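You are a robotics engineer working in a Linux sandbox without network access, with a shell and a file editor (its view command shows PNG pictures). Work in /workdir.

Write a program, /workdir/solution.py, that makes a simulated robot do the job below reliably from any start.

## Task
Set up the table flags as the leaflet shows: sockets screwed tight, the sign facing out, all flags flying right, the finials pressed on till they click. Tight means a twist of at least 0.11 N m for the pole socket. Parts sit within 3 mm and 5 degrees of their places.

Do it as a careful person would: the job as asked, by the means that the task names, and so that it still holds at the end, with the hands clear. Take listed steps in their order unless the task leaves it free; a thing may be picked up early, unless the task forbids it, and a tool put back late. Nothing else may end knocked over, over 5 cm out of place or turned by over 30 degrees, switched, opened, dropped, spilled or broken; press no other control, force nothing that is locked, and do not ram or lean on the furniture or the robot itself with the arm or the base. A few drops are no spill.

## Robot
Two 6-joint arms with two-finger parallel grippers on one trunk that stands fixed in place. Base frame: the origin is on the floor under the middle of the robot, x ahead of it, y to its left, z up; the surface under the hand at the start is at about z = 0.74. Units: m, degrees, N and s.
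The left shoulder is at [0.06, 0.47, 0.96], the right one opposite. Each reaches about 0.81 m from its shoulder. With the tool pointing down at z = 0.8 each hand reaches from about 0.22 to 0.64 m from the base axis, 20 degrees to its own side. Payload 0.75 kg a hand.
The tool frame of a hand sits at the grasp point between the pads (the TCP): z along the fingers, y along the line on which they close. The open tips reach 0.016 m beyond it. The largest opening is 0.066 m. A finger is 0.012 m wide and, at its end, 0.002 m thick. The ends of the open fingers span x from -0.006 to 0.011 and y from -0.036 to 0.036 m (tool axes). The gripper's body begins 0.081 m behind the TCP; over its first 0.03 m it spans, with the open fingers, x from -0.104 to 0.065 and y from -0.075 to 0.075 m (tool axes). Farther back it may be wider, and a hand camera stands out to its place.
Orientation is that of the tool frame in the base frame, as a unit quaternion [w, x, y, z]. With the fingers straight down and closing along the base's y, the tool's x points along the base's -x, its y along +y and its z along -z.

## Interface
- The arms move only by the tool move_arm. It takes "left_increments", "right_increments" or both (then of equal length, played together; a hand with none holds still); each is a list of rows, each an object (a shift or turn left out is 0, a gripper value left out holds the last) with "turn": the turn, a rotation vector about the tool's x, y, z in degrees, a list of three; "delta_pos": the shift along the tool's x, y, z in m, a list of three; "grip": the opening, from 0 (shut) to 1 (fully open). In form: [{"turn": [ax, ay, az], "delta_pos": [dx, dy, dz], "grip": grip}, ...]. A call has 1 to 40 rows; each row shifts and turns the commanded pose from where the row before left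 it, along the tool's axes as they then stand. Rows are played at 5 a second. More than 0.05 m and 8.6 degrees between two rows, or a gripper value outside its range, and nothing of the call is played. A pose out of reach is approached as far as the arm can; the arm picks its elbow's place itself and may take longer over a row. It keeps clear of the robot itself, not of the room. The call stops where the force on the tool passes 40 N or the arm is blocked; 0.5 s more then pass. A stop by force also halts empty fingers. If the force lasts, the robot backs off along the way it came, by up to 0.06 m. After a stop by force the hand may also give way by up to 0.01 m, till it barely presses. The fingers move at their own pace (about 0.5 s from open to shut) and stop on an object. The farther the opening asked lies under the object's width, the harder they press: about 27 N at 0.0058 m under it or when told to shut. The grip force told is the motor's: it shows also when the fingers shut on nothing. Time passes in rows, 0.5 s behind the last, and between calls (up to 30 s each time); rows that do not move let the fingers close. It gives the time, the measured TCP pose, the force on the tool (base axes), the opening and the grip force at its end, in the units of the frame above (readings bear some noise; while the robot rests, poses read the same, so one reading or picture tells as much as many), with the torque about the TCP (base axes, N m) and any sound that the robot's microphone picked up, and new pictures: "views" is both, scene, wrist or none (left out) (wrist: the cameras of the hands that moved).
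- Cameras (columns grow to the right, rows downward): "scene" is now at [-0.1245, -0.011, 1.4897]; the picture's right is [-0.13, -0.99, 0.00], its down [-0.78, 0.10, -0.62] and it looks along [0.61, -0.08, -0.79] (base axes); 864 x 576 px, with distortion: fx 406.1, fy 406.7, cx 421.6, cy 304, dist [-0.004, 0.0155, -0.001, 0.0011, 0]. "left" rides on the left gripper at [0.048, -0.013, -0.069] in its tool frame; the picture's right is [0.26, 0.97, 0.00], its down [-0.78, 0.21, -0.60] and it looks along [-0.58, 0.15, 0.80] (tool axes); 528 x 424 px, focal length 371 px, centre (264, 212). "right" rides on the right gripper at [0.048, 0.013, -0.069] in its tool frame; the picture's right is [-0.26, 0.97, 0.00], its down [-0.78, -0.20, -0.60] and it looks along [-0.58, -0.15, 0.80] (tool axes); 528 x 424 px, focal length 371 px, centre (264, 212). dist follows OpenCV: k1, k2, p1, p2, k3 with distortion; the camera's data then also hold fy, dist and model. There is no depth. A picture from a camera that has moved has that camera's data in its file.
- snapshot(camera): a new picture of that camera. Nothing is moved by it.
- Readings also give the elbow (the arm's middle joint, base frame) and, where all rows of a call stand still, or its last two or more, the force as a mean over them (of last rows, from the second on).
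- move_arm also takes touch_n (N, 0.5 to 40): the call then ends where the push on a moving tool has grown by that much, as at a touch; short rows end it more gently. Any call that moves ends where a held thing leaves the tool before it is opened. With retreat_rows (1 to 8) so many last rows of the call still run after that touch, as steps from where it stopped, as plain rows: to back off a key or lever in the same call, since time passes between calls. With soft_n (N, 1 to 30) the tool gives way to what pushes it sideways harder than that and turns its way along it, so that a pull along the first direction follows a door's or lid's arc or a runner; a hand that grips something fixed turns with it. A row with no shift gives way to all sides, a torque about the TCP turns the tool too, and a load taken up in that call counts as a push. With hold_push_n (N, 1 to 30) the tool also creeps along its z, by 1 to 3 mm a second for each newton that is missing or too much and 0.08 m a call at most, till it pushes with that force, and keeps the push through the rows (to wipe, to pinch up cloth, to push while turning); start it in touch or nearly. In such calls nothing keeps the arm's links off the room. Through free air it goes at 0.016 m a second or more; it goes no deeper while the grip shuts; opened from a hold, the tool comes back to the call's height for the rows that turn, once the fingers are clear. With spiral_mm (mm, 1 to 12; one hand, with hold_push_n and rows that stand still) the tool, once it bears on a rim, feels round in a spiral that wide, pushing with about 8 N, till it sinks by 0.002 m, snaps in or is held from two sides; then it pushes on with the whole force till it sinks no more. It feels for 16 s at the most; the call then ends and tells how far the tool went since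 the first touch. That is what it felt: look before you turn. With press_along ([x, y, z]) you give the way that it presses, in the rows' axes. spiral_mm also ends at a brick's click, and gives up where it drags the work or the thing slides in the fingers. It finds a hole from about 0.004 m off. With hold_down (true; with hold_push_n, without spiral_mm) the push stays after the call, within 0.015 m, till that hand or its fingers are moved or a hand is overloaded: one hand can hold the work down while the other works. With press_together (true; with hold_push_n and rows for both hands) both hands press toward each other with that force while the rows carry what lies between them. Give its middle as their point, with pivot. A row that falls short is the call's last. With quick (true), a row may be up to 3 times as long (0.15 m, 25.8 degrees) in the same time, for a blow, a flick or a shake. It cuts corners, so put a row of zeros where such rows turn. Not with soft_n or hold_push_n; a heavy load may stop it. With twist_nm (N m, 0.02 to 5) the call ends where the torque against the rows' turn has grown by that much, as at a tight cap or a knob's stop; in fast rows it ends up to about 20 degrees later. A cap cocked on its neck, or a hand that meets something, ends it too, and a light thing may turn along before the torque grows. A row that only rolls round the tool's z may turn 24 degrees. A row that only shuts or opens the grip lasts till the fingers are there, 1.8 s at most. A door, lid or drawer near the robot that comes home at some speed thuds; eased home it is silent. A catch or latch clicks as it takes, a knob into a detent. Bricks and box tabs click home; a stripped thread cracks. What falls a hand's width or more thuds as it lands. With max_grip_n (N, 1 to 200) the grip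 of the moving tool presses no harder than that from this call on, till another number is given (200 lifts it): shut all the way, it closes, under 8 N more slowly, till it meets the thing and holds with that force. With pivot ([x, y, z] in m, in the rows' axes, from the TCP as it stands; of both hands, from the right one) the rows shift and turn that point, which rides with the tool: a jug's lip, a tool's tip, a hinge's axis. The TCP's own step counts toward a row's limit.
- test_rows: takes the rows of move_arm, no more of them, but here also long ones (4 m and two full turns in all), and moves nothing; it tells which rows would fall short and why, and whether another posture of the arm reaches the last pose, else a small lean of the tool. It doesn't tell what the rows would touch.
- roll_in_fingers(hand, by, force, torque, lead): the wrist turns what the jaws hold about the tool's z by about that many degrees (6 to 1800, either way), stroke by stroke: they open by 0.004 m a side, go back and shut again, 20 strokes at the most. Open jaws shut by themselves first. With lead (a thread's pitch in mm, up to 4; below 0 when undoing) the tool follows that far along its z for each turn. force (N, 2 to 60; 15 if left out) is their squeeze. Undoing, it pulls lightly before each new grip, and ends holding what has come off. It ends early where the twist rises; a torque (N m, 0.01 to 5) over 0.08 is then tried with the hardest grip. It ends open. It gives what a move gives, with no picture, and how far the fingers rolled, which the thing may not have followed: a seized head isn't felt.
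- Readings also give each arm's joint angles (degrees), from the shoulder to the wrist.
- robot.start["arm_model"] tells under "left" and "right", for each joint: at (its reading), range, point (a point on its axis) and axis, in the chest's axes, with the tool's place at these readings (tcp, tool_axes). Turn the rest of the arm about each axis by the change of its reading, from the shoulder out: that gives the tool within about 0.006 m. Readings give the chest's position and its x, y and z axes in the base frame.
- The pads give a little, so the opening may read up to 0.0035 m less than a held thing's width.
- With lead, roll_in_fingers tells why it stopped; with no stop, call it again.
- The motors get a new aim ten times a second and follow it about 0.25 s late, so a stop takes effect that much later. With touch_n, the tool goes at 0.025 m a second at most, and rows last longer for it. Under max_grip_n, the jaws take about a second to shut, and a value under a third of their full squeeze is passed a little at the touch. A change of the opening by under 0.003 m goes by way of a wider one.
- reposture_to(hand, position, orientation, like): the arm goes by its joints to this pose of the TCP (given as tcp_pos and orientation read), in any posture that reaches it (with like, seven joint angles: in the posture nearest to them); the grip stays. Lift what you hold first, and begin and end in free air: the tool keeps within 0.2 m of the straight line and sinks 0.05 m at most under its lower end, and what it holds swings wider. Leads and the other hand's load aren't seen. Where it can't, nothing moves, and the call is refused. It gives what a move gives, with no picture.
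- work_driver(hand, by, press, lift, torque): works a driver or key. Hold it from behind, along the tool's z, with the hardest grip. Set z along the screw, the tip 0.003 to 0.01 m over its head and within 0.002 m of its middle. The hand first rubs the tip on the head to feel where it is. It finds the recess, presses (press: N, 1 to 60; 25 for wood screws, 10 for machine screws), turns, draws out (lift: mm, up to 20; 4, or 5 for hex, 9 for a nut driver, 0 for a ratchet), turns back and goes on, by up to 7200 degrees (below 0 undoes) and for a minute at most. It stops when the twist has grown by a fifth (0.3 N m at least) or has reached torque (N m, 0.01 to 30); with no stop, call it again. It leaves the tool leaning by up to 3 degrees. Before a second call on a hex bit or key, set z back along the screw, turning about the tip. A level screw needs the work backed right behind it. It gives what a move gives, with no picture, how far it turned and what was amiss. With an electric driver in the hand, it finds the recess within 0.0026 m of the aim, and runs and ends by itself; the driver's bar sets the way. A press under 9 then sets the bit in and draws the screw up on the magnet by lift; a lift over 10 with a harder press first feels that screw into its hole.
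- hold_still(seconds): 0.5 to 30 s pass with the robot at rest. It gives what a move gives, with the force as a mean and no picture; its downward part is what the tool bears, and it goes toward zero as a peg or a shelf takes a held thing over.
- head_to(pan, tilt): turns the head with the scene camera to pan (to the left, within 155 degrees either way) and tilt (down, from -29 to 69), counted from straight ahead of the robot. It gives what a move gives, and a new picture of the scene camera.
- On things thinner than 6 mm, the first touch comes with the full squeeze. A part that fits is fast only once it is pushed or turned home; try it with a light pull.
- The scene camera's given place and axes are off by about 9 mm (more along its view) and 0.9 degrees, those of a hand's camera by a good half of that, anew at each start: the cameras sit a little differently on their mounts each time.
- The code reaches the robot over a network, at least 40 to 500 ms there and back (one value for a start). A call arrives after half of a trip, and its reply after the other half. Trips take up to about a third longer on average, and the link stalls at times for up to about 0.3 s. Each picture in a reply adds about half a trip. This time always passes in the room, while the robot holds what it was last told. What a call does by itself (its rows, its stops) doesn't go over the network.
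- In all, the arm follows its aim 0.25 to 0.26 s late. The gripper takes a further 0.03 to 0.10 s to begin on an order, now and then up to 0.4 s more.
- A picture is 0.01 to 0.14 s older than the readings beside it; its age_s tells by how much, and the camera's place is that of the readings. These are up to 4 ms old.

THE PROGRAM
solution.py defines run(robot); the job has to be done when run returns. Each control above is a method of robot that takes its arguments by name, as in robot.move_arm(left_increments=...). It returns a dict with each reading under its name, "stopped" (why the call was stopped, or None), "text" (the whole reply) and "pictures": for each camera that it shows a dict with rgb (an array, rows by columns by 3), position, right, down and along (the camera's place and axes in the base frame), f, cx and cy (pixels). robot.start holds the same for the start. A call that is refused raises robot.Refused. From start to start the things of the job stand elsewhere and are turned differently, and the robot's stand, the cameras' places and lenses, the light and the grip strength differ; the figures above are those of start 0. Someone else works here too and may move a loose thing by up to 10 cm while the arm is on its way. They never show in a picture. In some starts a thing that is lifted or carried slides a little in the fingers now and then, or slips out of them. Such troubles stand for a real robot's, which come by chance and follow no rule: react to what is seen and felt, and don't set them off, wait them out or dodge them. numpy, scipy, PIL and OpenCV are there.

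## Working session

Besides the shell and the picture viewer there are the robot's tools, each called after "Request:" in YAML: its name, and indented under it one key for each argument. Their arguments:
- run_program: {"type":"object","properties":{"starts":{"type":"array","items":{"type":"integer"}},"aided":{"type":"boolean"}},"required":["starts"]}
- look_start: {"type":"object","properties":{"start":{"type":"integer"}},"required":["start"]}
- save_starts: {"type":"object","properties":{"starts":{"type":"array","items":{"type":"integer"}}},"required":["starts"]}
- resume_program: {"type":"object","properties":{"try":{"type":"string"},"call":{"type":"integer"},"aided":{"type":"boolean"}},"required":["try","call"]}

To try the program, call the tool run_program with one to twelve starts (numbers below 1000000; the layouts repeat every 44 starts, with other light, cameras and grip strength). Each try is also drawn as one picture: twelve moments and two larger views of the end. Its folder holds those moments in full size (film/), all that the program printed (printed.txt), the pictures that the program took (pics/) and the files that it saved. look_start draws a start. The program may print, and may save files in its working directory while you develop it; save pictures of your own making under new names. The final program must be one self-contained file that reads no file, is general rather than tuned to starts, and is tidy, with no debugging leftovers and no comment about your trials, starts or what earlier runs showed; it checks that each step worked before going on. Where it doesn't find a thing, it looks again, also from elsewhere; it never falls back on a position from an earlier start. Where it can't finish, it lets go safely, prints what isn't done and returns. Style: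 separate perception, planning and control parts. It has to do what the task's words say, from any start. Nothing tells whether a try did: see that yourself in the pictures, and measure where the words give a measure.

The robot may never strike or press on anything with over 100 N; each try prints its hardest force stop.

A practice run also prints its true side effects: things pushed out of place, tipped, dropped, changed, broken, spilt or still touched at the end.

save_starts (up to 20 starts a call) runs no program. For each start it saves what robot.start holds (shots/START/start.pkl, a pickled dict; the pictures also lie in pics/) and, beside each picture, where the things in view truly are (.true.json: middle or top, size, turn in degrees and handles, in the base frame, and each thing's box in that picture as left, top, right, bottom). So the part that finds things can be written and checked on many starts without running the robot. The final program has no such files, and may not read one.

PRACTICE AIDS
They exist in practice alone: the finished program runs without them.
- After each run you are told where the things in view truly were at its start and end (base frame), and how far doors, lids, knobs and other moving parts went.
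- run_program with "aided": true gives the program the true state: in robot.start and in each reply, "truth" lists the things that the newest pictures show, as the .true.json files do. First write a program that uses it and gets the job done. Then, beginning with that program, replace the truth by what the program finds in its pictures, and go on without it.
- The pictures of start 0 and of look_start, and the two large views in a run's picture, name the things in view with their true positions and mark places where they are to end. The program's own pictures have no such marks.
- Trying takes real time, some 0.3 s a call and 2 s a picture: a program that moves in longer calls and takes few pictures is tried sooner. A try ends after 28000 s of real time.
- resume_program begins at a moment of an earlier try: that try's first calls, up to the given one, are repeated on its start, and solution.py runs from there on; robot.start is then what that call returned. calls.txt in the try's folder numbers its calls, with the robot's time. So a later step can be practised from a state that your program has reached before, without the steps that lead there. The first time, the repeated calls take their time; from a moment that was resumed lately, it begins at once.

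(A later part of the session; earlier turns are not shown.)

Request:
run_program:
  starts: [539038,575362,609475,792172,718916,547822,852593,872632,742825,438251,462095,634478]

```text
start 539038: the program ran to its end; ended at 1818 s after 1077 calls; force stops 0; side effects: none; picture: runs/046_start539038/film.png
truly, at the start (base frame, m): flag pole middle [0.538, 0.28, 0.839], turned -90.0 degrees; teal flag middle [0.388, -0.267, 0.784], turned -90.0 degrees; flag pole middle [0.538, 0.342, 0.839], turned -90.0 degrees; orange flag middle [0.538, -0.268, 0.784], turned -90.0 degrees; flag pole middle [0.538, 0.404, 0.839], turned -90.0 degrees; purple flag middle [0.463, -0.267, 0.784], turned -90.0 degrees; welcome sign middle [0.353, -0.03, 0.766], turned -90.0 degrees; pole socket middle [0.471, 0.272, 0.77], turned 127.0 degrees; ball finial middle [0.392, 0.299, 0.763], turned 119.0 degrees; pole socket middle [0.476, 0.353, 0.77], turned 119.0 degrees; ball finial middle [0.314, 0.389, 0.763], turned -109.0 degrees; pole socket middle [0.379, 0.509, 0.761], turned 25.0 degrees; ball finial middle [0.321, 0.425, 0.763], turned 92.0 degrees; flag board middle [0.438, 0.05, 0.759], turned -90.0 degrees; flag plinth middle [0.498, 0.05, 0.765], turned -90.0 degrees; flag leaflet middle [0.733, 0.089, 0.873], turned -92.0 degrees
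truly, at the end (base frame, m): flag pole middle [0.51, -0.076, 0.876], turned 156.0 degrees; teal flag middle [0.511, 0.121, 0.916], turned -90.0 degrees; flag pole middle [0.51, 0.049, 0.876], turned 110.0 degrees; orange flag middle [0.51, -0.005, 0.916], turned -90.0 degrees; flag pole middle [0.511, 0.174, 0.876], turned -117.0 degrees; purple flag middle [0.51, -0.129, 0.916], turned -90.0 degrees; welcome sign middle [0.467, 0.051, 0.788], turned -90.0 degrees; pole socket middle [0.51, -0.074, 0.792], turned 22.0 degrees; ball finial middle [0.51, -0.078, 0.973], turned -171.0 degrees; pole socket middle [0.511, 0.051, 0.792], turned 114.0 degrees; ball finial middle [0.51, 0.046, 0.973], turned -59.0 degrees; pole socket middle [0.511, 0.176, 0.792], turned -15.0 degrees; ball finial middle [0.511, 0.172, 0.973], turned 137.0 degrees; white lead middle [0.544, -0.54, 0.743]
The table flags are set up.

start 575362: the program ran to its end; ended at 1813 s after 1131 calls; force stops 0; side effects: none; picture: runs/046_start575362/film.png
truly, at the start (base frame, m): flag pole middle [0.488, 0.23, 0.839], turned -90.0 degrees; teal flag middle [0.338, -0.317, 0.784], turned -90.0 degrees; flag pole middle [0.488, 0.292, 0.839], turned -90.0 degrees; orange flag middle [0.488, -0.317, 0.784], turned -90.0 degrees; flag pole middle [0.488, 0.354, 0.839], turned -90.0 degrees; purple flag middle [0.413, -0.317, 0.784], turned -90.0 degrees; welcome sign middle [0.303, -0.08, 0.766], turned -90.0 degrees; pole socket middle [0.383, 0.23, 0.77], turned -90.0 degrees; ball finial middle [0.296, 0.193, 0.763], turned 161.0 degrees; pole socket middle [0.423, 0.373, 0.77], turned -170.0 degrees; ball finial middle [0.28, 0.28, 0.763], turned -147.0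 degrees; pole socket middle [0.383, 0.465, 0.761], turned 161.0 degrees; ball finial middle [0.257, 0.408, 0.763], turned -14.0 degrees; flag board middle [0.388, 0.0, 0.759], turned -90.0 degrees; flag plinth middle [0.448, 0.0, 0.765], turned -90.0 degrees; flag leaflet middle [0.691, 0.037, 0.873], turned -91.0 degrees
truly, at the end (base frame, m): flag pole middle [0.462, -0.128, 0.876], turned 165.0 degrees; teal flag middle [0.461, 0.07, 0.916], turned -91.0 degrees; flag pole middle [0.461, -0.002, 0.876], turned 114.0 degrees; orange flag middle [0.462, -0.055, 0.916], turned -89.0 degrees; flag pole middle [0.461, 0.123, 0.876], turned -131.0 degrees; purple flag middle [0.462, -0.181, 0.916], turned -90.0 degrees; welcome sign middle [0.417, 0.001, 0.788], turned -90.0 degrees; pole socket middle [0.461, -0.125, 0.792], turned 166.0 degrees; ball finial middle [0.463, -0.131, 0.973], turned 112.0 degrees; pole socket middle [0.461, 0.0, 0.792], turned -151.0 degrees; ball finial middle [0.461, -0.005, 0.973], turned -88.0 degrees; pole socket middle [0.461, 0.125, 0.792], turned 103.0 degrees; ball finial middle [0.461, 0.12, 0.973], turned 66.0 degrees; white lead middle [0.494, -0.59, 0.743]
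putting the right pole in: the pole does not go onto the socket
The table flags are set up.

start 609475: the program ran to its end; ended at 1677 s after 1024 calls; force stops 0; side effects: none; picture: runs/046_start609475/film.png
truly, at the start (base frame, m): flag pole middle [0.538, 0.13, 0.839], turned -90.0 degrees; teal flag middle [0.388, -0.417, 0.784], turned -90.0 degrees; flag pole middle [0.538, 0.192, 0.839], turned -90.0 degrees; orange flag middle [0.538, -0.418, 0.784], turned -90.0 degrees; flag pole middle [0.538, 0.254, 0.839], turned -90.0 degrees; purple flag middle [0.463, -0.417, 0.784], turned -90.0 degrees; welcome sign middle [0.353, -0.18, 0.766], turned -90.0 degrees; pole socket middle [0.411, 0.112, 0.77], turned 147.0 degrees; ball finial middle [0.364, 0.101, 0.763], turned 154.0 degrees; pole socket middle [0.458, 0.183, 0.77], turned 93.0 degrees; ball finial middle [0.263, 0.239, 0.748], turned 86.0 degrees; pole socket middle [0.471, 0.261, 0.77], turned -102.0 degrees; ball finial middle [0.327, 0.288, 0.763], turned 57.0 degrees; flag board middle [0.438, -0.1, 0.759], turned -90.0 degrees; flag plinth middle [0.498, -0.1, 0.765], turned -90.0 degrees
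truly, at the end (base frame, m): flag pole middle [0.511, -0.228, 0.876], turned -114.0 degrees; teal flag middle [0.512, -0.03, 0.916], turned -90.0 degrees; flag pole middle [0.511, -0.103, 0.876], turned -172.0 degrees; orange flag middle [0.511, -0.156, 0.916], turned -90.0 degrees; flag pole middle [0.512, 0.023, 0.876], turned -81.0 degrees; purple flag middle [0.511, -0.281, 0.916], turned -90.0 degrees; welcome sign middle [0.468, -0.1, 0.788], turned -90.0 degrees; pole socket middle [0.511, -0.225, 0.792], turned -173.0 degrees; ball finial middle [0.511, -0.231, 0.973], turned 122.0 degrees; pole socket middle [0.511, -0.1, 0.792], turned -17.0 degrees; ball finial middle [0.513, 0.021, 0.973], turned 108.0 degrees; pole socket middle [0.512, 0.025, 0.792], turned -122.0 degrees; ball finial middle [0.512, -0.105, 0.973], turned 137.0 degrees
The table flags are set up.

start 792172: the program ran to its end; ended at 1867 s after 1251 calls; force stops 0; side effects: none; picture: runs/046_start792172/film.png
truly, at the start (base frame, m): flag pole middle [0.588, 0.23, 0.839], turned -90.0 degrees; teal flag middle [0.438, -0.317, 0.784], turned -90.0 degrees; flag pole middle [0.588, 0.292, 0.839], turned -90.0 degrees; orange flag middle [0.588, -0.317, 0.784], turned -90.0 degrees; flag pole middle [0.588, 0.354, 0.839], turned -90.0 degrees; purple flag middle [0.513, -0.317, 0.784], turned -90.0 degrees; welcome sign middle [0.403, -0.08, 0.766], turned -90.0 degrees; pole socket middle [0.497, 0.207, 0.77], turned -67.0 degrees; ball finial middle [0.352, 0.22, 0.763], turned -4.0 degrees; pole socket middle [0.542, 0.324, 0.77], turned -141.0 degrees; ball finial middle [0.437, 0.292, 0.763], turned 22.0 degrees; pole socket middle [0.503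, 0.469, 0.761], turned 65.0 degrees; ball finial middle [0.422, 0.425, 0.748], turned -3.0 degrees; flag board middle [0.488, 0.0, 0.759], turned -90.0 degrees; flag plinth middle [0.548, 0.0, 0.765], turned -90.0 degrees
truly, at the end (base frame, m): flag pole middle [0.561, -0.127, 0.876], turned -175.0 degrees; teal flag middle [0.56, 0.07, 0.916], turned -90.0 degrees; flag pole middle [0.561, -0.002, 0.876], turned 157.0 degrees; orange flag middle [0.561, -0.055, 0.916], turned -90.0 degrees; flag pole middle [0.56, 0.123, 0.876], turned -89.0 degrees; purple flag middle [0.561, -0.18, 0.916], turned -90.0 degrees; welcome sign middle [0.517, 0.0, 0.788], turned -90.0 degrees; pole socket middle [0.561, -0.124, 0.792], turned -118.0 degrees; ball finial middle [0.561, -0.13, 0.973], turned 25.0 degrees; pole socket middle [0.56, 0.001, 0.792], turned 93.0 degrees; ball finial middle [0.561, 0.121, 0.973], turned 135.0 degrees; pole socket middle [0.56, 0.126, 0.792], turned 35.0 degrees; ball finial middle [0.562, -0.004, 0.973], turned -162.0 degrees
The table flags are set up.

start 718916: the program ran to its end; ended at 1978 s after 1038 calls; force stops 0; side effects: none; picture: runs/046_start718916/film.png
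truly, at the start (base frame, m): flag pole middle [0.538, 0.08, 0.839], turned -90.0 degrees; teal flag middle [0.388, -0.467, 0.784], turned -90.0 degrees; flag pole middle [0.538, 0.142, 0.839], turned -90.0 degrees; orange flag middle [0.538, -0.467, 0.784], turned -90.0 degrees; flag pole middle [0.538, 0.204, 0.839], turned -90.0 degrees; purple flag middle [0.463, -0.467, 0.784], turned -90.0 degrees; welcome sign middle [0.353, -0.23, 0.766], turned -90.0 degrees; pole socket middle [0.427, 0.06, 0.77], turned 111.0 degrees; ball finial middle [0.362, 0.061, 0.763], turned -112.0 degrees; pole socket middle [0.424, 0.126, 0.77], turned 178.0 degrees; ball finial middle [0.289, 0.105, 0.763], turned 13.0 degrees; pole socket middle [0.412, 0.21, 0.77], turned -109.0 degrees; ball finial middle [0.355, 0.237, 0.763], turned -111.0 degrees; flag plinth middle [0.498, -0.15, 0.765], turned -90.0 degrees; flag board middle [0.438, -0.15, 0.759], turned -90.0 degrees; flag leaflet middle [0.764, -0.15, 0.873], turned -79.0 degrees
truly, at the end (base frame, m): flag pole middle [0.511, -0.277, 0.876], turned -32.0 degrees; teal flag middle [0.512, -0.081, 0.916], turned -90.0 degrees; flag pole middle [0.511, -0.153, 0.876], turned 100.0 degrees; orange flag middle [0.511, -0.206, 0.916], turned -91.0 degrees; flag pole middle [0.512, -0.028, 0.876], turned -162.0 degrees; purple flag middle [0.51, -0.331, 0.916], turned -90.0 degrees; welcome sign middle [0.467, -0.151, 0.788], turned -90.0 degrees; pole socket middle [0.51, -0.276, 0.792], turned 97.0 degrees; ball finial middle [0.511, -0.28, 0.973], turned -151.0 degrees; pole socket middle [0.511, -0.151, 0.792], turned -173.0 degrees; ball finial middle [0.511, -0.156, 0.973], turned -44.0 degrees; pole socket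 middle [0.512, -0.026, 0.792], turned -165.0 degrees; ball finial middle [0.511, -0.031, 0.973], turned 151.0 degrees; flag board middle [0.438, -0.15, 0.759], turned -90.0 degrees; flag plinth middle [0.497, -0.151, 0.765], turned -90.0 degrees
putting the left socket on: the socket slipped out of the left hand
The table flags are set up.

start 547822: the program ran to its end; ended at 1765 s after 1091 calls; force stops 0; side effects: none; picture: runs/046_start547822/film.png
truly, at the start (base frame, m): flag pole middle [0.538, 0.18, 0.839], turned -90.0 degrees; teal flag middle [0.388, -0.367, 0.784], turned -90.0 degrees; flag pole middle [0.538, 0.242, 0.839], turned -90.0 degrees; orange flag middle [0.538, -0.368, 0.784], turned -90.0 degrees; flag pole middle [0.538, 0.304, 0.839], turned -90.0 degrees; purple flag middle [0.463, -0.367, 0.784], turned -90.0 degrees; welcome sign middle [0.353, -0.13, 0.766], turned -90.0 degrees; pole socket middle [0.501, 0.199, 0.77], turned -179.0 degrees; ball finial middle [0.353, 0.18, 0.763], turned -90.0 degrees; pole socket middle [0.435, 0.254, 0.77], turned -63.0 degrees; ball finial middle [0.324, 0.223, 0.763], turned -34.0 degrees; pole socket middle [0.391, 0.353, 0.77], turned 172.0 degrees; ball finial middle [0.423, 0.405, 0.754], turned 127.0 degrees; flag board middle [0.438, -0.05, 0.759], turned -90.0 degrees; flag plinth middle [0.498, -0.05, 0.765], turned -90.0 degrees
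truly, at the end (base frame, m): flag pole middle [0.511, -0.176, 0.876], turned 50.0 degrees; teal flag middle [0.51, 0.021, 0.916], turned -90.0 degrees; flag pole middle [0.511, -0.051, 0.876], turned 128.0 degrees; orange flag middle [0.51, -0.105, 0.916], turned -91.0 degrees; flag pole middle [0.51, 0.075, 0.876], turned -89.0 degrees; purple flag middle [0.511, -0.229, 0.916], turned -90.0 degrees; welcome sign middle [0.467, -0.049, 0.788], turned -90.0 degrees; pole socket middle [0.511, -0.174, 0.792], turned 47.0 degrees; ball finial middle [0.511, -0.179, 0.973], turned -127.0 degrees; pole socket middle [0.511, -0.049, 0.792], turned -22.0 degrees; ball finial middle [0.511, -0.055, 0.973], turned 47.0 degrees; pole socket middle [0.51, 0.076, 0.792], turned 169.0 degrees; ball finial middle [0.51, 0.072, 0.973], turned 156.0 degrees
The table flags are set up.

start 852593: the program ran to its end; ended at 1626 s after 1001 calls; force stops 0; side effects: none; picture: runs/046_start852593/film.png
truly, at the start (base frame, m): flag pole middle [0.588, 0.08, 0.839], turned -90.0 degrees; teal flag middle [0.438, -0.467, 0.784], turned -90.0 degrees; flag pole middle [0.588, 0.142, 0.839], turned -90.0 degrees; orange flag middle [0.588, -0.468, 0.784], turned -90.0 degrees; flag pole middle [0.588, 0.204, 0.839], turned -90.0 degrees; purple flag middle [0.513, -0.468, 0.784], turned -90.0 degrees; welcome sign middle [0.403, -0.23, 0.766], turned -90.0 degrees; pole socket middle [0.462, 0.026, 0.77], turned 10.0 degrees; ball finial middle [0.338, 0.118, 0.763], turned 34.0 degrees; pole socket middle [0.483, 0.142, 0.77], turned -90.0 degrees; ball finial middle [0.333, 0.173, 0.763], turned -149.0 degrees; pole socket middle [0.509, 0.238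, 0.77], turned 175.0 degrees; ball finial middle [0.423, 0.205, 0.763], turned 104.0 degrees; flag board middle [0.488, -0.15, 0.759], turned -90.0 degrees; flag plinth middle [0.548, -0.15, 0.765], turned -90.0 degrees
truly, at the end (base frame, m): flag pole middle [0.558, -0.28, 0.876], turned 80.0 degrees; teal flag middle [0.433, -0.29, 0.757], turned -71.0 degrees; flag pole middle [0.559, -0.155, 0.876], turned 100.0 degrees; orange flag middle [0.556, -0.208, 0.916], turned -94.0 degrees; flag pole middle [0.561, -0.027, 0.876], turned -152.0 degrees; purple flag middle [0.553, -0.333, 0.916], turned -95.0 degrees; welcome sign middle [0.516, -0.152, 0.788], turned -91.0 degrees; pole socket middle [0.559, -0.277, 0.792], turned -42.0 degrees; ball finial middle [0.338, 0.118, 0.763], turned 34.0 degrees; pole socket middle [0.561, -0.027, 0.792], turned 26.0 degrees; ball finial middle [0.333, 0.173, 0.763], turned -149.0 degrees; pole socket middle [0.56, -0.152, 0.792], turned 130.0 degrees; ball finial middle [0.423, 0.205, 0.763], turned 104.0 degrees
putting the middle socket on: the socket slipped out of the left hand
putting the left flag on: the right arm was stopped: stopped in row 6 (right hand): the arm was blocked; the commanded pose is now the measured one
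putting the left flag on: the flag is not where it was
putting the left flag on: the flag is not where it was
putting the left flag on: the flag is not where it was
putting the left flag on: the fingers missed the flag
Not done: putting the left flag on; pressing the right finial on; pressing the middle finial on; pressing the left finial on; setting the flags to fly right

start 872632: the program ran to its end; ended at 1863 s after 1200 calls; force stops 0; side effects: none; picture: runs/046_start872632/film.png
truly, at the start (base frame, m): flag pole middle [0.588, 0.18, 0.839], turned -90.0 degrees; teal flag middle [0.438, -0.367, 0.784], turned -90.0 degrees; flag pole middle [0.588, 0.242, 0.839], turned -90.0 degrees; orange flag middle [0.588, -0.367, 0.784], turned -90.0 degrees; flag pole middle [0.588, 0.304, 0.839], turned -90.0 degrees; purple flag middle [0.513, -0.367, 0.784], turned -90.0 degrees; welcome sign middle [0.403, -0.13, 0.766], turned -90.0 degrees; pole socket middle [0.499, 0.187, 0.77], turned -128.0 degrees; ball finial middle [0.411, 0.138, 0.763], turned 59.0 degrees; pole socket middle [0.481, 0.234, 0.77], turned -177.0 degrees; ball finial middle [0.305, 0.241, 0.754], turned -47.0 degrees; pole socket middle [0.442, 0.306, 0.77], turned -86.0 degrees; ball finial middle [0.365, 0.404, 0.754], turned 64.0 degrees; flag board middle [0.488, -0.05, 0.759], turned -90.0 degrees; flag plinth middle [0.548, -0.05, 0.765], turned -90.0 degrees
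truly, at the end (base frame, m): flag pole middle [0.561, -0.177, 0.876], turned -153.0 degrees; teal flag middle [0.559, 0.02, 0.916], turned -89.0 degrees; flag pole middle [0.56, -0.052, 0.876], turned 178.0 degrees; orange flag middle [0.561, -0.105, 0.916], turned -89.0 degrees; flag pole middle [0.558, 0.073, 0.876], turned -57.0 degrees; purple flag middle [0.56, -0.231, 0.915], turned -91.0 degrees; welcome sign middle [0.516, -0.051, 0.788], turned -90.0 degrees; pole socket middle [0.561, -0.175, 0.792], turned 177.0 degrees; ball finial middle [0.561, -0.181, 0.973], turned 29.0 degrees; pole socket middle [0.56, -0.05, 0.792], turned -116.0 degrees; ball finial middle [0.56, -0.054, 0.973], turned -117.0 degrees; pole socket middle [0.559, 0.075, 0.792], turned -77.0 degrees; ball finial middle [0.558, 0.071, 0.973], turned 124.0 degrees
putting the right pole in: the right arm was stopped: out of reach
The table flags are set up.

start 742825: the program ran to its end; ended at 1696 s after 1002 calls; force stops 0; side effects: none; picture: runs/046_start742825/film.png
truly, at the start (base frame, m): flag pole middle [0.538, 0.08, 0.839], turned -90.0 degrees; teal flag middle [0.388, -0.467, 0.784], turned -90.0 degrees; flag pole middle [0.538, 0.142, 0.839], turned -90.0 degrees; orange flag middle [0.538, -0.468, 0.784], turned -90.0 degrees; flag pole middle [0.538, 0.204, 0.839], turned -90.0 degrees; purple flag middle [0.463, -0.467, 0.784], turned -90.0 degrees; welcome sign middle [0.353, -0.23, 0.766], turned -90.0 degrees; pole socket middle [0.459, 0.076, 0.77], turned -166.0 degrees; ball finial middle [0.319, 0.107, 0.763], turned -4.0 degrees; pole socket middle [0.457, 0.127, 0.77], turned -128.0 degrees; ball finial middle [0.352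, 0.189, 0.763], turned 28.0 degrees; pole socket middle [0.456, 0.237, 0.77], turned -73.0 degrees; ball finial middle [0.269, 0.224, 0.754], turned -84.0 degrees; flag board middle [0.438, -0.15, 0.759], turned -90.0 degrees; flag plinth middle [0.498, -0.15, 0.765], turned -90.0 degrees
truly, at the end (base frame, m): flag pole middle [0.511, -0.278, 0.876], turned 180.0 degrees; teal flag middle [0.509, -0.082, 0.915], turned -91.0 degrees; flag pole middle [0.51, -0.153, 0.876], turned 96.0 degrees; orange flag middle [0.511, -0.207, 0.916], turned -90.0 degrees; flag pole middle [0.51, -0.029, 0.876], turned 149.0 degrees; purple flag middle [0.512, -0.331, 0.916], turned -90.0 degrees; welcome sign middle [0.467, -0.152, 0.788], turned -90.0 degrees; pole socket middle [0.511, -0.276, 0.792], turned 135.0 degrees; ball finial middle [0.511, -0.28, 0.973], turned -44.0 degrees; pole socket middle [0.51, -0.151, 0.792], turned 153.0 degrees; ball finial middle [0.51, -0.156, 0.973], turned -11.0 degrees; pole socket middle [0.51, -0.026, 0.792], turned -121.0 degrees; ball finial middle [0.51, -0.032, 0.973], turned 35.0 degrees
The table flags are set up.

start 438251: the program ran to its end; ended at 1702 s after 1045 calls; force stops 0; side effects: none; picture: runs/046_start438251/film.png
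truly, at the start (base frame, m): flag pole middle [0.538, 0.08, 0.839], turned -90.0 degrees; teal flag middle [0.388, -0.467, 0.784], turned -90.0 degrees; flag pole middle [0.538, 0.142, 0.839], turned -90.0 degrees; orange flag middle [0.538, -0.468, 0.784], turned -90.0 degrees; flag pole middle [0.538, 0.204, 0.839], turned -90.0 degrees; purple flag middle [0.463, -0.467, 0.784], turned -90.0 degrees; welcome sign middle [0.353, -0.23, 0.766], turned -90.0 degrees; pole socket middle [0.491, 0.113, 0.77], turned -32.0 degrees; ball finial middle [0.422, 0.064, 0.763], turned -79.0 degrees; pole socket middle [0.497, 0.168, 0.77], turned -126.0 degrees; ball finial middle [0.412, 0.128, 0.763], turned 92.0 degrees; pole socket middle [0.537, 0.256, 0.77], turned 94.0 degrees; ball finial middle [0.518, 0.325, 0.754], turned -179.0 degrees; flag board middle [0.438, -0.15, 0.759], turned -90.0 degrees; flag plinth middle [0.498, -0.15, 0.765], turned -90.0 degrees
truly, at the end (base frame, m): flag pole middle [0.511, -0.277, 0.876], turned -19.0 degrees; teal flag middle [0.509, -0.082, 0.916], turned -91.0 degrees; flag pole middle [0.51, -0.153, 0.876], turned 77.0 degrees; orange flag middle [0.511, -0.206, 0.916], turned -90.0 degrees; flag pole middle [0.51, -0.028, 0.876], turned -51.0 degrees; purple flag middle [0.51, -0.331, 0.916], turned -90.0 degrees; welcome sign middle [0.466, -0.152, 0.788], turned -90.0 degrees; pole socket middle [0.511, -0.276, 0.792], turned -2.0 degrees; ball finial middle [0.511, -0.28, 0.973], turned -119.0 degrees; pole socket middle [0.51, -0.151, 0.792], turned 170.0 degrees; ball finial middle [0.51, -0.156, 0.973], turned 50.0 degrees; pole socket middle [0.51, -0.026, 0.792], turned 99.0 degrees; ball finial middle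 [0.51, -0.032, 0.973], turned -130.0 degrees; flag board middle [0.438, -0.15, 0.759], turned -90.0 degrees
The table flags are set up.

start 462095: the program ran to its end; ended at 1721 s after 1010 calls; force stops 0; side effects: none; picture: runs/046_start462095/film.png
truly, at the start (base frame, m): flag pole middle [0.488, 0.23, 0.839], turned -90.0 degrees; teal flag middle [0.338, -0.317, 0.784], turned -90.0 degrees; flag pole middle [0.488, 0.292, 0.839], turned -90.0 degrees; orange flag middle [0.488, -0.317, 0.784], turned -90.0 degrees; flag pole middle [0.488, 0.354, 0.839], turned -90.0 degrees; purple flag middle [0.413, -0.317, 0.784], turned -90.0 degrees; welcome sign middle [0.303, -0.08, 0.766], turned -90.0 degrees; pole socket middle [0.389, 0.208, 0.77], turned -34.0 degrees; ball finial middle [0.299, 0.206, 0.763], turned -172.0 degrees; pole socket middle [0.429, 0.273, 0.77], turned -103.0 degrees; ball finial middle [0.253, 0.255, 0.763], turned -18.0 degrees; pole socket middle [0.354, 0.387, 0.77], turned -91.0 degrees; ball finial middle [0.264, 0.334, 0.763], turned 109.0 degrees; flag board middle [0.388, 0.0, 0.759], turned -90.0 degrees; flag plinth middle [0.448, 0.0, 0.765], turned -90.0 degrees; flag leaflet middle [0.715, 0.039, 0.873], turned -77.0 degrees
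truly, at the end (base frame, m): flag pole middle [0.461, -0.126, 0.876], turned 179.0 degrees; teal flag middle [0.461, 0.069, 0.916], turned -90.0 degrees; flag pole middle [0.462, -0.002, 0.876], turned -146.0 degrees; orange flag middle [0.462, -0.055, 0.916], turned -90.0 degrees; flag pole middle [0.462, 0.123, 0.876], turned -104.0 degrees; purple flag middle [0.462, -0.18, 0.916], turned -90.0 degrees; welcome sign middle [0.418, 0.0, 0.788], turned -90.0 degrees; pole socket middle [0.461, -0.124, 0.792], turned -129.0 degrees; ball finial middle [0.462, -0.129, 0.973], turned 110.0 degrees; pole socket middle [0.462, 0.001, 0.792], turned -178.0 degrees; ball finial middle [0.462, -0.005, 0.973], turned 53.0 degrees; pole socket middle [0.462, 0.126, 0.792], turned -134.0 degrees; ball finial middle [0.462, 0.12, 0.973], turned 180.0 degrees; white lead middle [0.494, -0.59, 0.743]
The table flags are set up.

start 634478: the program ran to its end; ended at 2086 s after 1366 calls; force stops 0; side effects: none; picture: runs/046_start634478/film.png
truly, at the start (base frame, m): flag pole middle [0.638, 0.18, 0.839], turned -90.0 degrees; teal flag middle [0.488, -0.367, 0.784], turned -90.0 degrees; flag pole middle [0.638, 0.242, 0.839], turned -90.0 degrees; orange flag middle [0.638, -0.368, 0.784], turned -90.0 degrees; flag pole middle [0.638, 0.304, 0.839], turned -90.0 degrees; purple flag middle [0.563, -0.368, 0.784], turned -90.0 degrees; welcome sign middle [0.453, -0.13, 0.766], turned -90.0 degrees; pole socket middle [0.509, 0.137, 0.77], turned 156.0 degrees; ball finial middle [0.364, 0.12, 0.748], turned 91.0 degrees; pole socket middle [0.533, 0.242, 0.77], turned -90.0 degrees; ball finial middle [0.38, 0.205, 0.763], turned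 -90.0 degrees; pole socket middle [0.517, 0.291, 0.77], turned -18.0 degrees; ball finial middle [0.469, 0.338, 0.763], turned 141.0 degrees; flag board middle [0.538, -0.05, 0.759], turned -90.0 degrees; flag plinth middle [0.598, -0.05, 0.765], turned -90.0 degrees
truly, at the end (base frame, m): flag pole middle [0.61, -0.179, 0.876], turned -144.0 degrees; teal flag middle [0.61, 0.018, 0.916], turned -90.0 degrees; flag pole middle [0.61, -0.054, 0.876], turned 166.0 degrees; orange flag middle [0.61, -0.107, 0.916], turned -90.0 degrees; flag pole middle [0.61, 0.071, 0.876], turned -147.0 degrees; purple flag middle [0.609, -0.233, 0.915], turned -91.0 degrees; welcome sign middle [0.567, -0.052, 0.788], turned -90.0 degrees; pole socket middle [0.61, -0.177, 0.792], turned 126.0 degrees; ball finial middle [0.61, 0.069, 0.973], turned -113.0 degrees; pole socket middle [0.61, -0.052, 0.792], turned -92.0 degrees; ball finial middle [0.61, -0.183, 0.973], turned 179.0 degrees; pole socket middle [0.61, 0.073, 0.792], turned -67.0 degrees; ball finial middle [0.61, -0.056, 0.973], turned 30.0 degrees
The table flags are set up.
```

```bash
cd /workdir; cmp solution.py solution_046.txt; cat runs/046_start852593/printed.txt; ls runs/046_start852593/film; ls runs/046_start852593/pics | grep png | tail -42 | tr '\n' ' '; tail -130 runs/046_start852593/calls.txt | tr '\n' ';'
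```

```text
putting the middle socket on: the socket slipped out of the left hand
putting the left flag on: the right arm was stopped: stopped in row 6 (right hand): the arm was blocked; the commanded pose is now the measured one
putting the left flag on: the flag is not where it was
putting the left flag on: the flag is not where it was
putting the left flag on: the flag is not where it was
putting the left flag on: the fingers missed the flag
Not done: putting the left flag on; pressing the right finial on; pressing the middle finial on; pressing the left finial on; setting the flags to fly right
00_0s.png
01_51s.png
02_110s.png
03_178s.png
04_299s.png
05_425s.png
06_658s.png
07_795s.png
08_987s.png
09_1133s.png
10_1352s.png
11_1626s.png
848_left.png 850_left.png 851_right.png 855_left.png 856_right.png 863_left.png 864_right.png 866_left.png 867_right.png 879_left.png 885_scene.png 888_right.png 890_right.png 895_right.png 899_right.png 902_right.png 905_right.png 907_right.png 908_left.png 910_right.png 911_left.png 923_right.png 926_right.png 931_scene.png 935_right.png 937_right.png 942_right.png 946_right.png 949_right.png 952_right.png 954_right.png 955_left.png 958_right.png 959_left.png 974_right.png 977_right.png 982_scene.png 985_right.png 987_right.png 991_right.png 996_right.png 999_left.png 872 1415.0 s move_arm;873 1415.8 s reposture_to;874 1418.9 s move_arm;875 1419.7 s reposture_to;876 1420.8 s head_to;877 1424.7 s move_arm;878 1426.7 s move_arm;879 1427.5 s reposture_to;880 1428.3 s move_arm;881 1429.7 s move_arm;882 1430.4 s move_arm;883 1431.7 s move_arm;884 1432.7 s move_arm;885 1433.7 s move_arm;886 1435.5 s move_arm;887 1436.3 s move_arm;888 1439.1 s move_arm;889 1441.9 s move_arm;890 1442.7 s reposture_to;891 1443.5 s move_arm;892 1449.0 s move_arm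;893 1449.7 s reposture_to;894 1450.5 s move_arm;895 1451.5 s move_arm;896 1453.6 s move_arm;897 1454.3 s move_arm;898 1456.6 s move_arm;899 1457.4 s move_arm;900 1458.4 s move_arm;901 1460.0 s move_arm;902 1461.0 s move_arm;903 1461.8 s move_arm;904 1462.8 s move_arm;905 1464.0 s move_arm;906 1465.0 s move_arm;907 1466.2 s move_arm;908 1467.2 s move_arm;909 1468.2 s move_arm;910 1470.4 s move_arm;911 1472.6 s move_arm;912 1474.2 s move_arm;913 1475.2 s move_arm;914 1476.2 s move_arm;915 1477.2 s move_arm;916 1478.2 s move_arm;917 1479.0 s move_arm;918 1480.4 s move_arm;919 1481.2 s move_arm;920 1482.5 s move_arm;921 1483.9 s move_arm;922 1484.7 s move_arm;923 1490.1 s move_arm;924 1490.9 s reposture_to;925 1494.2 s move_arm;926 1494.9 s reposture_to;927 1496.0 s head_to;928 1500.0 s move_arm;929 1500.8 s reposture_to;930 1501.6 s move_arm;931 1503.2 s move_arm;932 1504.0 s move_arm;933 1505.4 s move_arm;934 1506.4 s move_arm;935 1508.2 s move_arm;936 1509.0 s move_arm;937 1511.3 s move_arm;938 1512.7 s reposture_to;939 1516.5 s move_arm;940 1517.3 s reposture_to;941 1518.1 s move_arm;942 1524.7 s move_arm;943 1525.5 s reposture_to;944 1526.3 s move_arm;945 1527.4 s move_arm;946 1528.6 s move_arm;947 1534.3 s move_arm;948 1535.1 s reposture_to;949 1536.9 s move_arm;950 1537.7 s reposture_to;951 1538.5 s move_arm;952 1545.5 s move_arm;953 1546.3 s reposture_to;954 1547.1 s move_arm;955 1548.3 s move_arm;956 1549.5 s move_arm;957 1555.8 s move_arm;958 1556.6 s reposture_to;959 1558.2 s move_arm;960 1559.0 s reposture_to;961 1559.8 s move_arm;962 1565.9 s move_arm;963 1566.7 s reposture_to;964 1567.5 s move_arm;965 1569.0 s move_arm;966 1569.8 s move_arm;967 1571.1 s move_arm;968 1572.3 s move_arm;969 1577.6 s move_arm;970 1578.4 s reposture_to;971 1579.8 s move_arm;972 1580.5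 s reposture_to;973 1581.3 s move_arm;974 1587.5 s move_arm;975 1588.2 s reposture_to;976 1589.0 s move_arm;977 1590.4 s move_arm;978 1591.2 s move_arm;979 1592.5 s move_arm;980 1593.4 s move_arm;981 1594.4 s move_arm;982 1595.6 s move_arm;983 1600.9 s move_arm;984 1601.7 s reposture_to;985 1604.3 s move_arm;986 1605.1 s reposture_to;987 1605.9 s move_arm;988 1607.9 s move_arm;989 1609.5 s move_arm;990 1610.9 s move_arm;991 1612.3 s move_arm;992 1613.7 s move_arm;993 1615.1 s move_arm;994 1616.5 s move_arm;995 1617.3 s move_arm;996 1618.3 s move_arm;997 1619.7 s move_arm;998 1620.7 s move_arm;999 1621.9 s move_arm;1000 1625.2 s move_arm;1001 1625.9 s reposture_to;
```

View /workdir/runs/046_start852593/film.png

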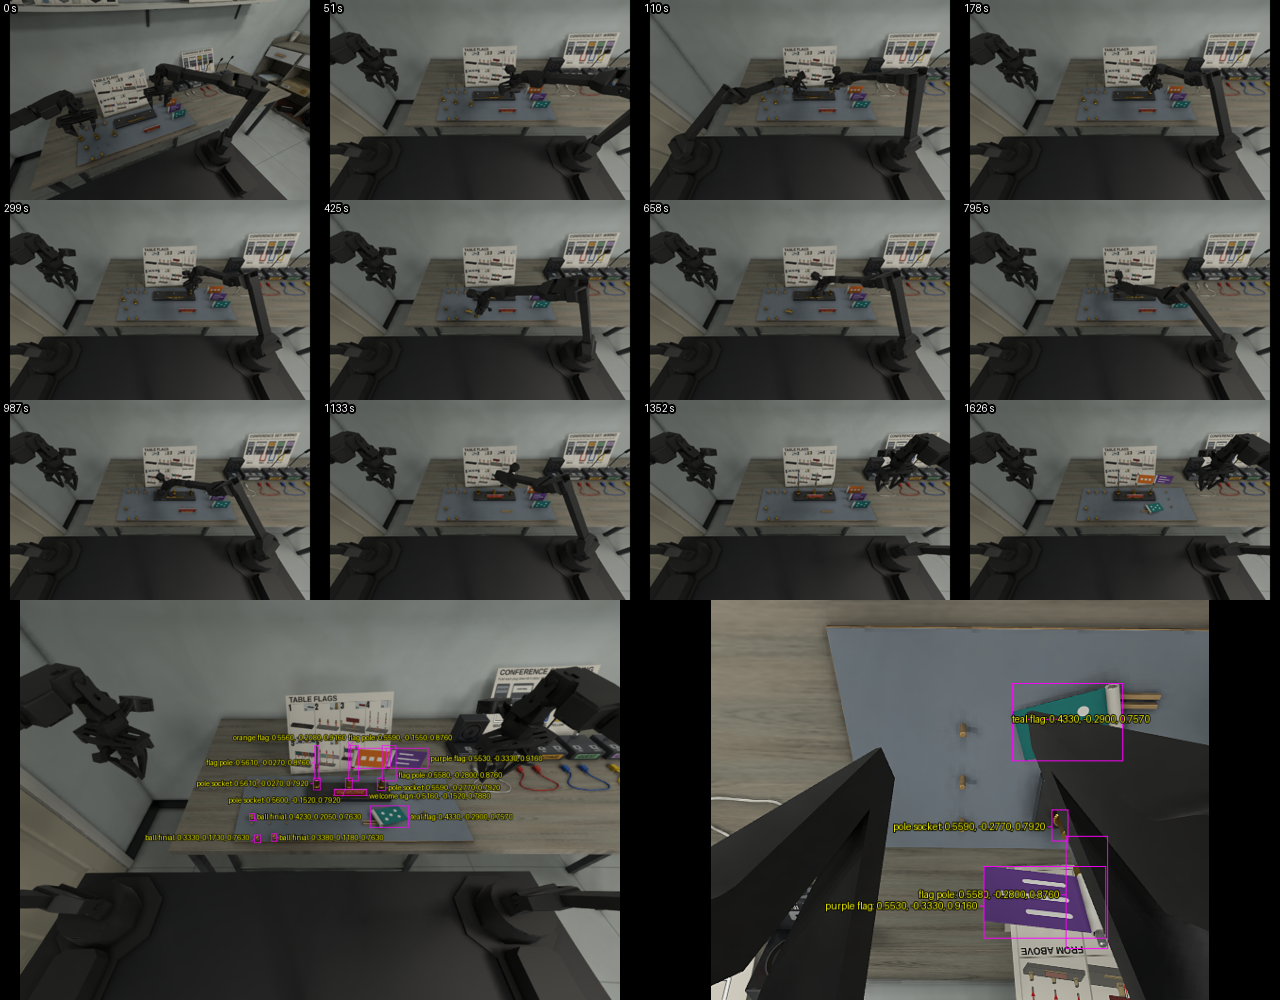

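```bash
cd /workdir && cat mont.py | head -30; python3 - <<'EOF'
import cv2,glob,numpy as np
d='runs/046_start852593/pics/'
names=['888_right','890_right','895_right','899_right','902_right','905_right','907_right','908_left','910_right','911_left','923_right','926_right']
ims=[]
for n in names:
    im=cv2.imread(d+n+'.png')[::-1,::-1].copy(); im=cv2.convertScaleAbs(im,alpha=1.4); cv2.putText(im,n,(8,26),0,0.9,(0,255,255),2); ims.append(cv2.resize(im,None,fx=.8,fy=.8))
cv2.imwrite('v/a.jpg',np.vstack([np.hstack(ims[k:k+4]) for k in range(0,12,4)]))
names=['935_right','937_right','942_right','946_right','949_right','952_right','954_right','955_left','958_right','959_left','974_right','977_right','985_right','987_right','991_right','996_right']
ims=[]
for n in names:
    im=cv2.imread(d+n+'.png')[::-1,::-1].copy(); im=cv2.convertScaleAbs(im,alpha=1.4); cv2.putText(im,n,(8,26),0,0.9,(0,255,255),2); ims.append(cv2.resize(im,None,fx=.8,fy=.8))
cv2.imwrite('v/b.jpg',np.vstack([np.hstack(ims[k:k+4]) for k in range(0,16,4)]))
EOF
```

```text
import sys
from PIL import Image
def mont(files,out,cols=2,scale=1.0,rot=False):
    ims=[Image.open(f).convert('RGB') if isinstance(f,str) else f for f in files]
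    if rot: ims=[i.rotate(180) for i in ims]
    ims=[i.resize((int(i.width*scale),int(i.height*scale)),Image.LANCZOS) for i in ims]
    w=max(i.width for i in ims);h=max(i.height for i in ims)
    M=Image.new('RGB',(w*cols,h*((len(ims)+cols-1)//cols)))
    for k,i in enumerate(ims): M.paste(i,(k%cols*w,k//cols*h))
    M.save(out)
if __name__=='__main__':
    mont(sys.argv[5:],sys.argv[1],int(sys.argv[2]),float(sys.argv[3]),sys.argv[4]=='1')
```

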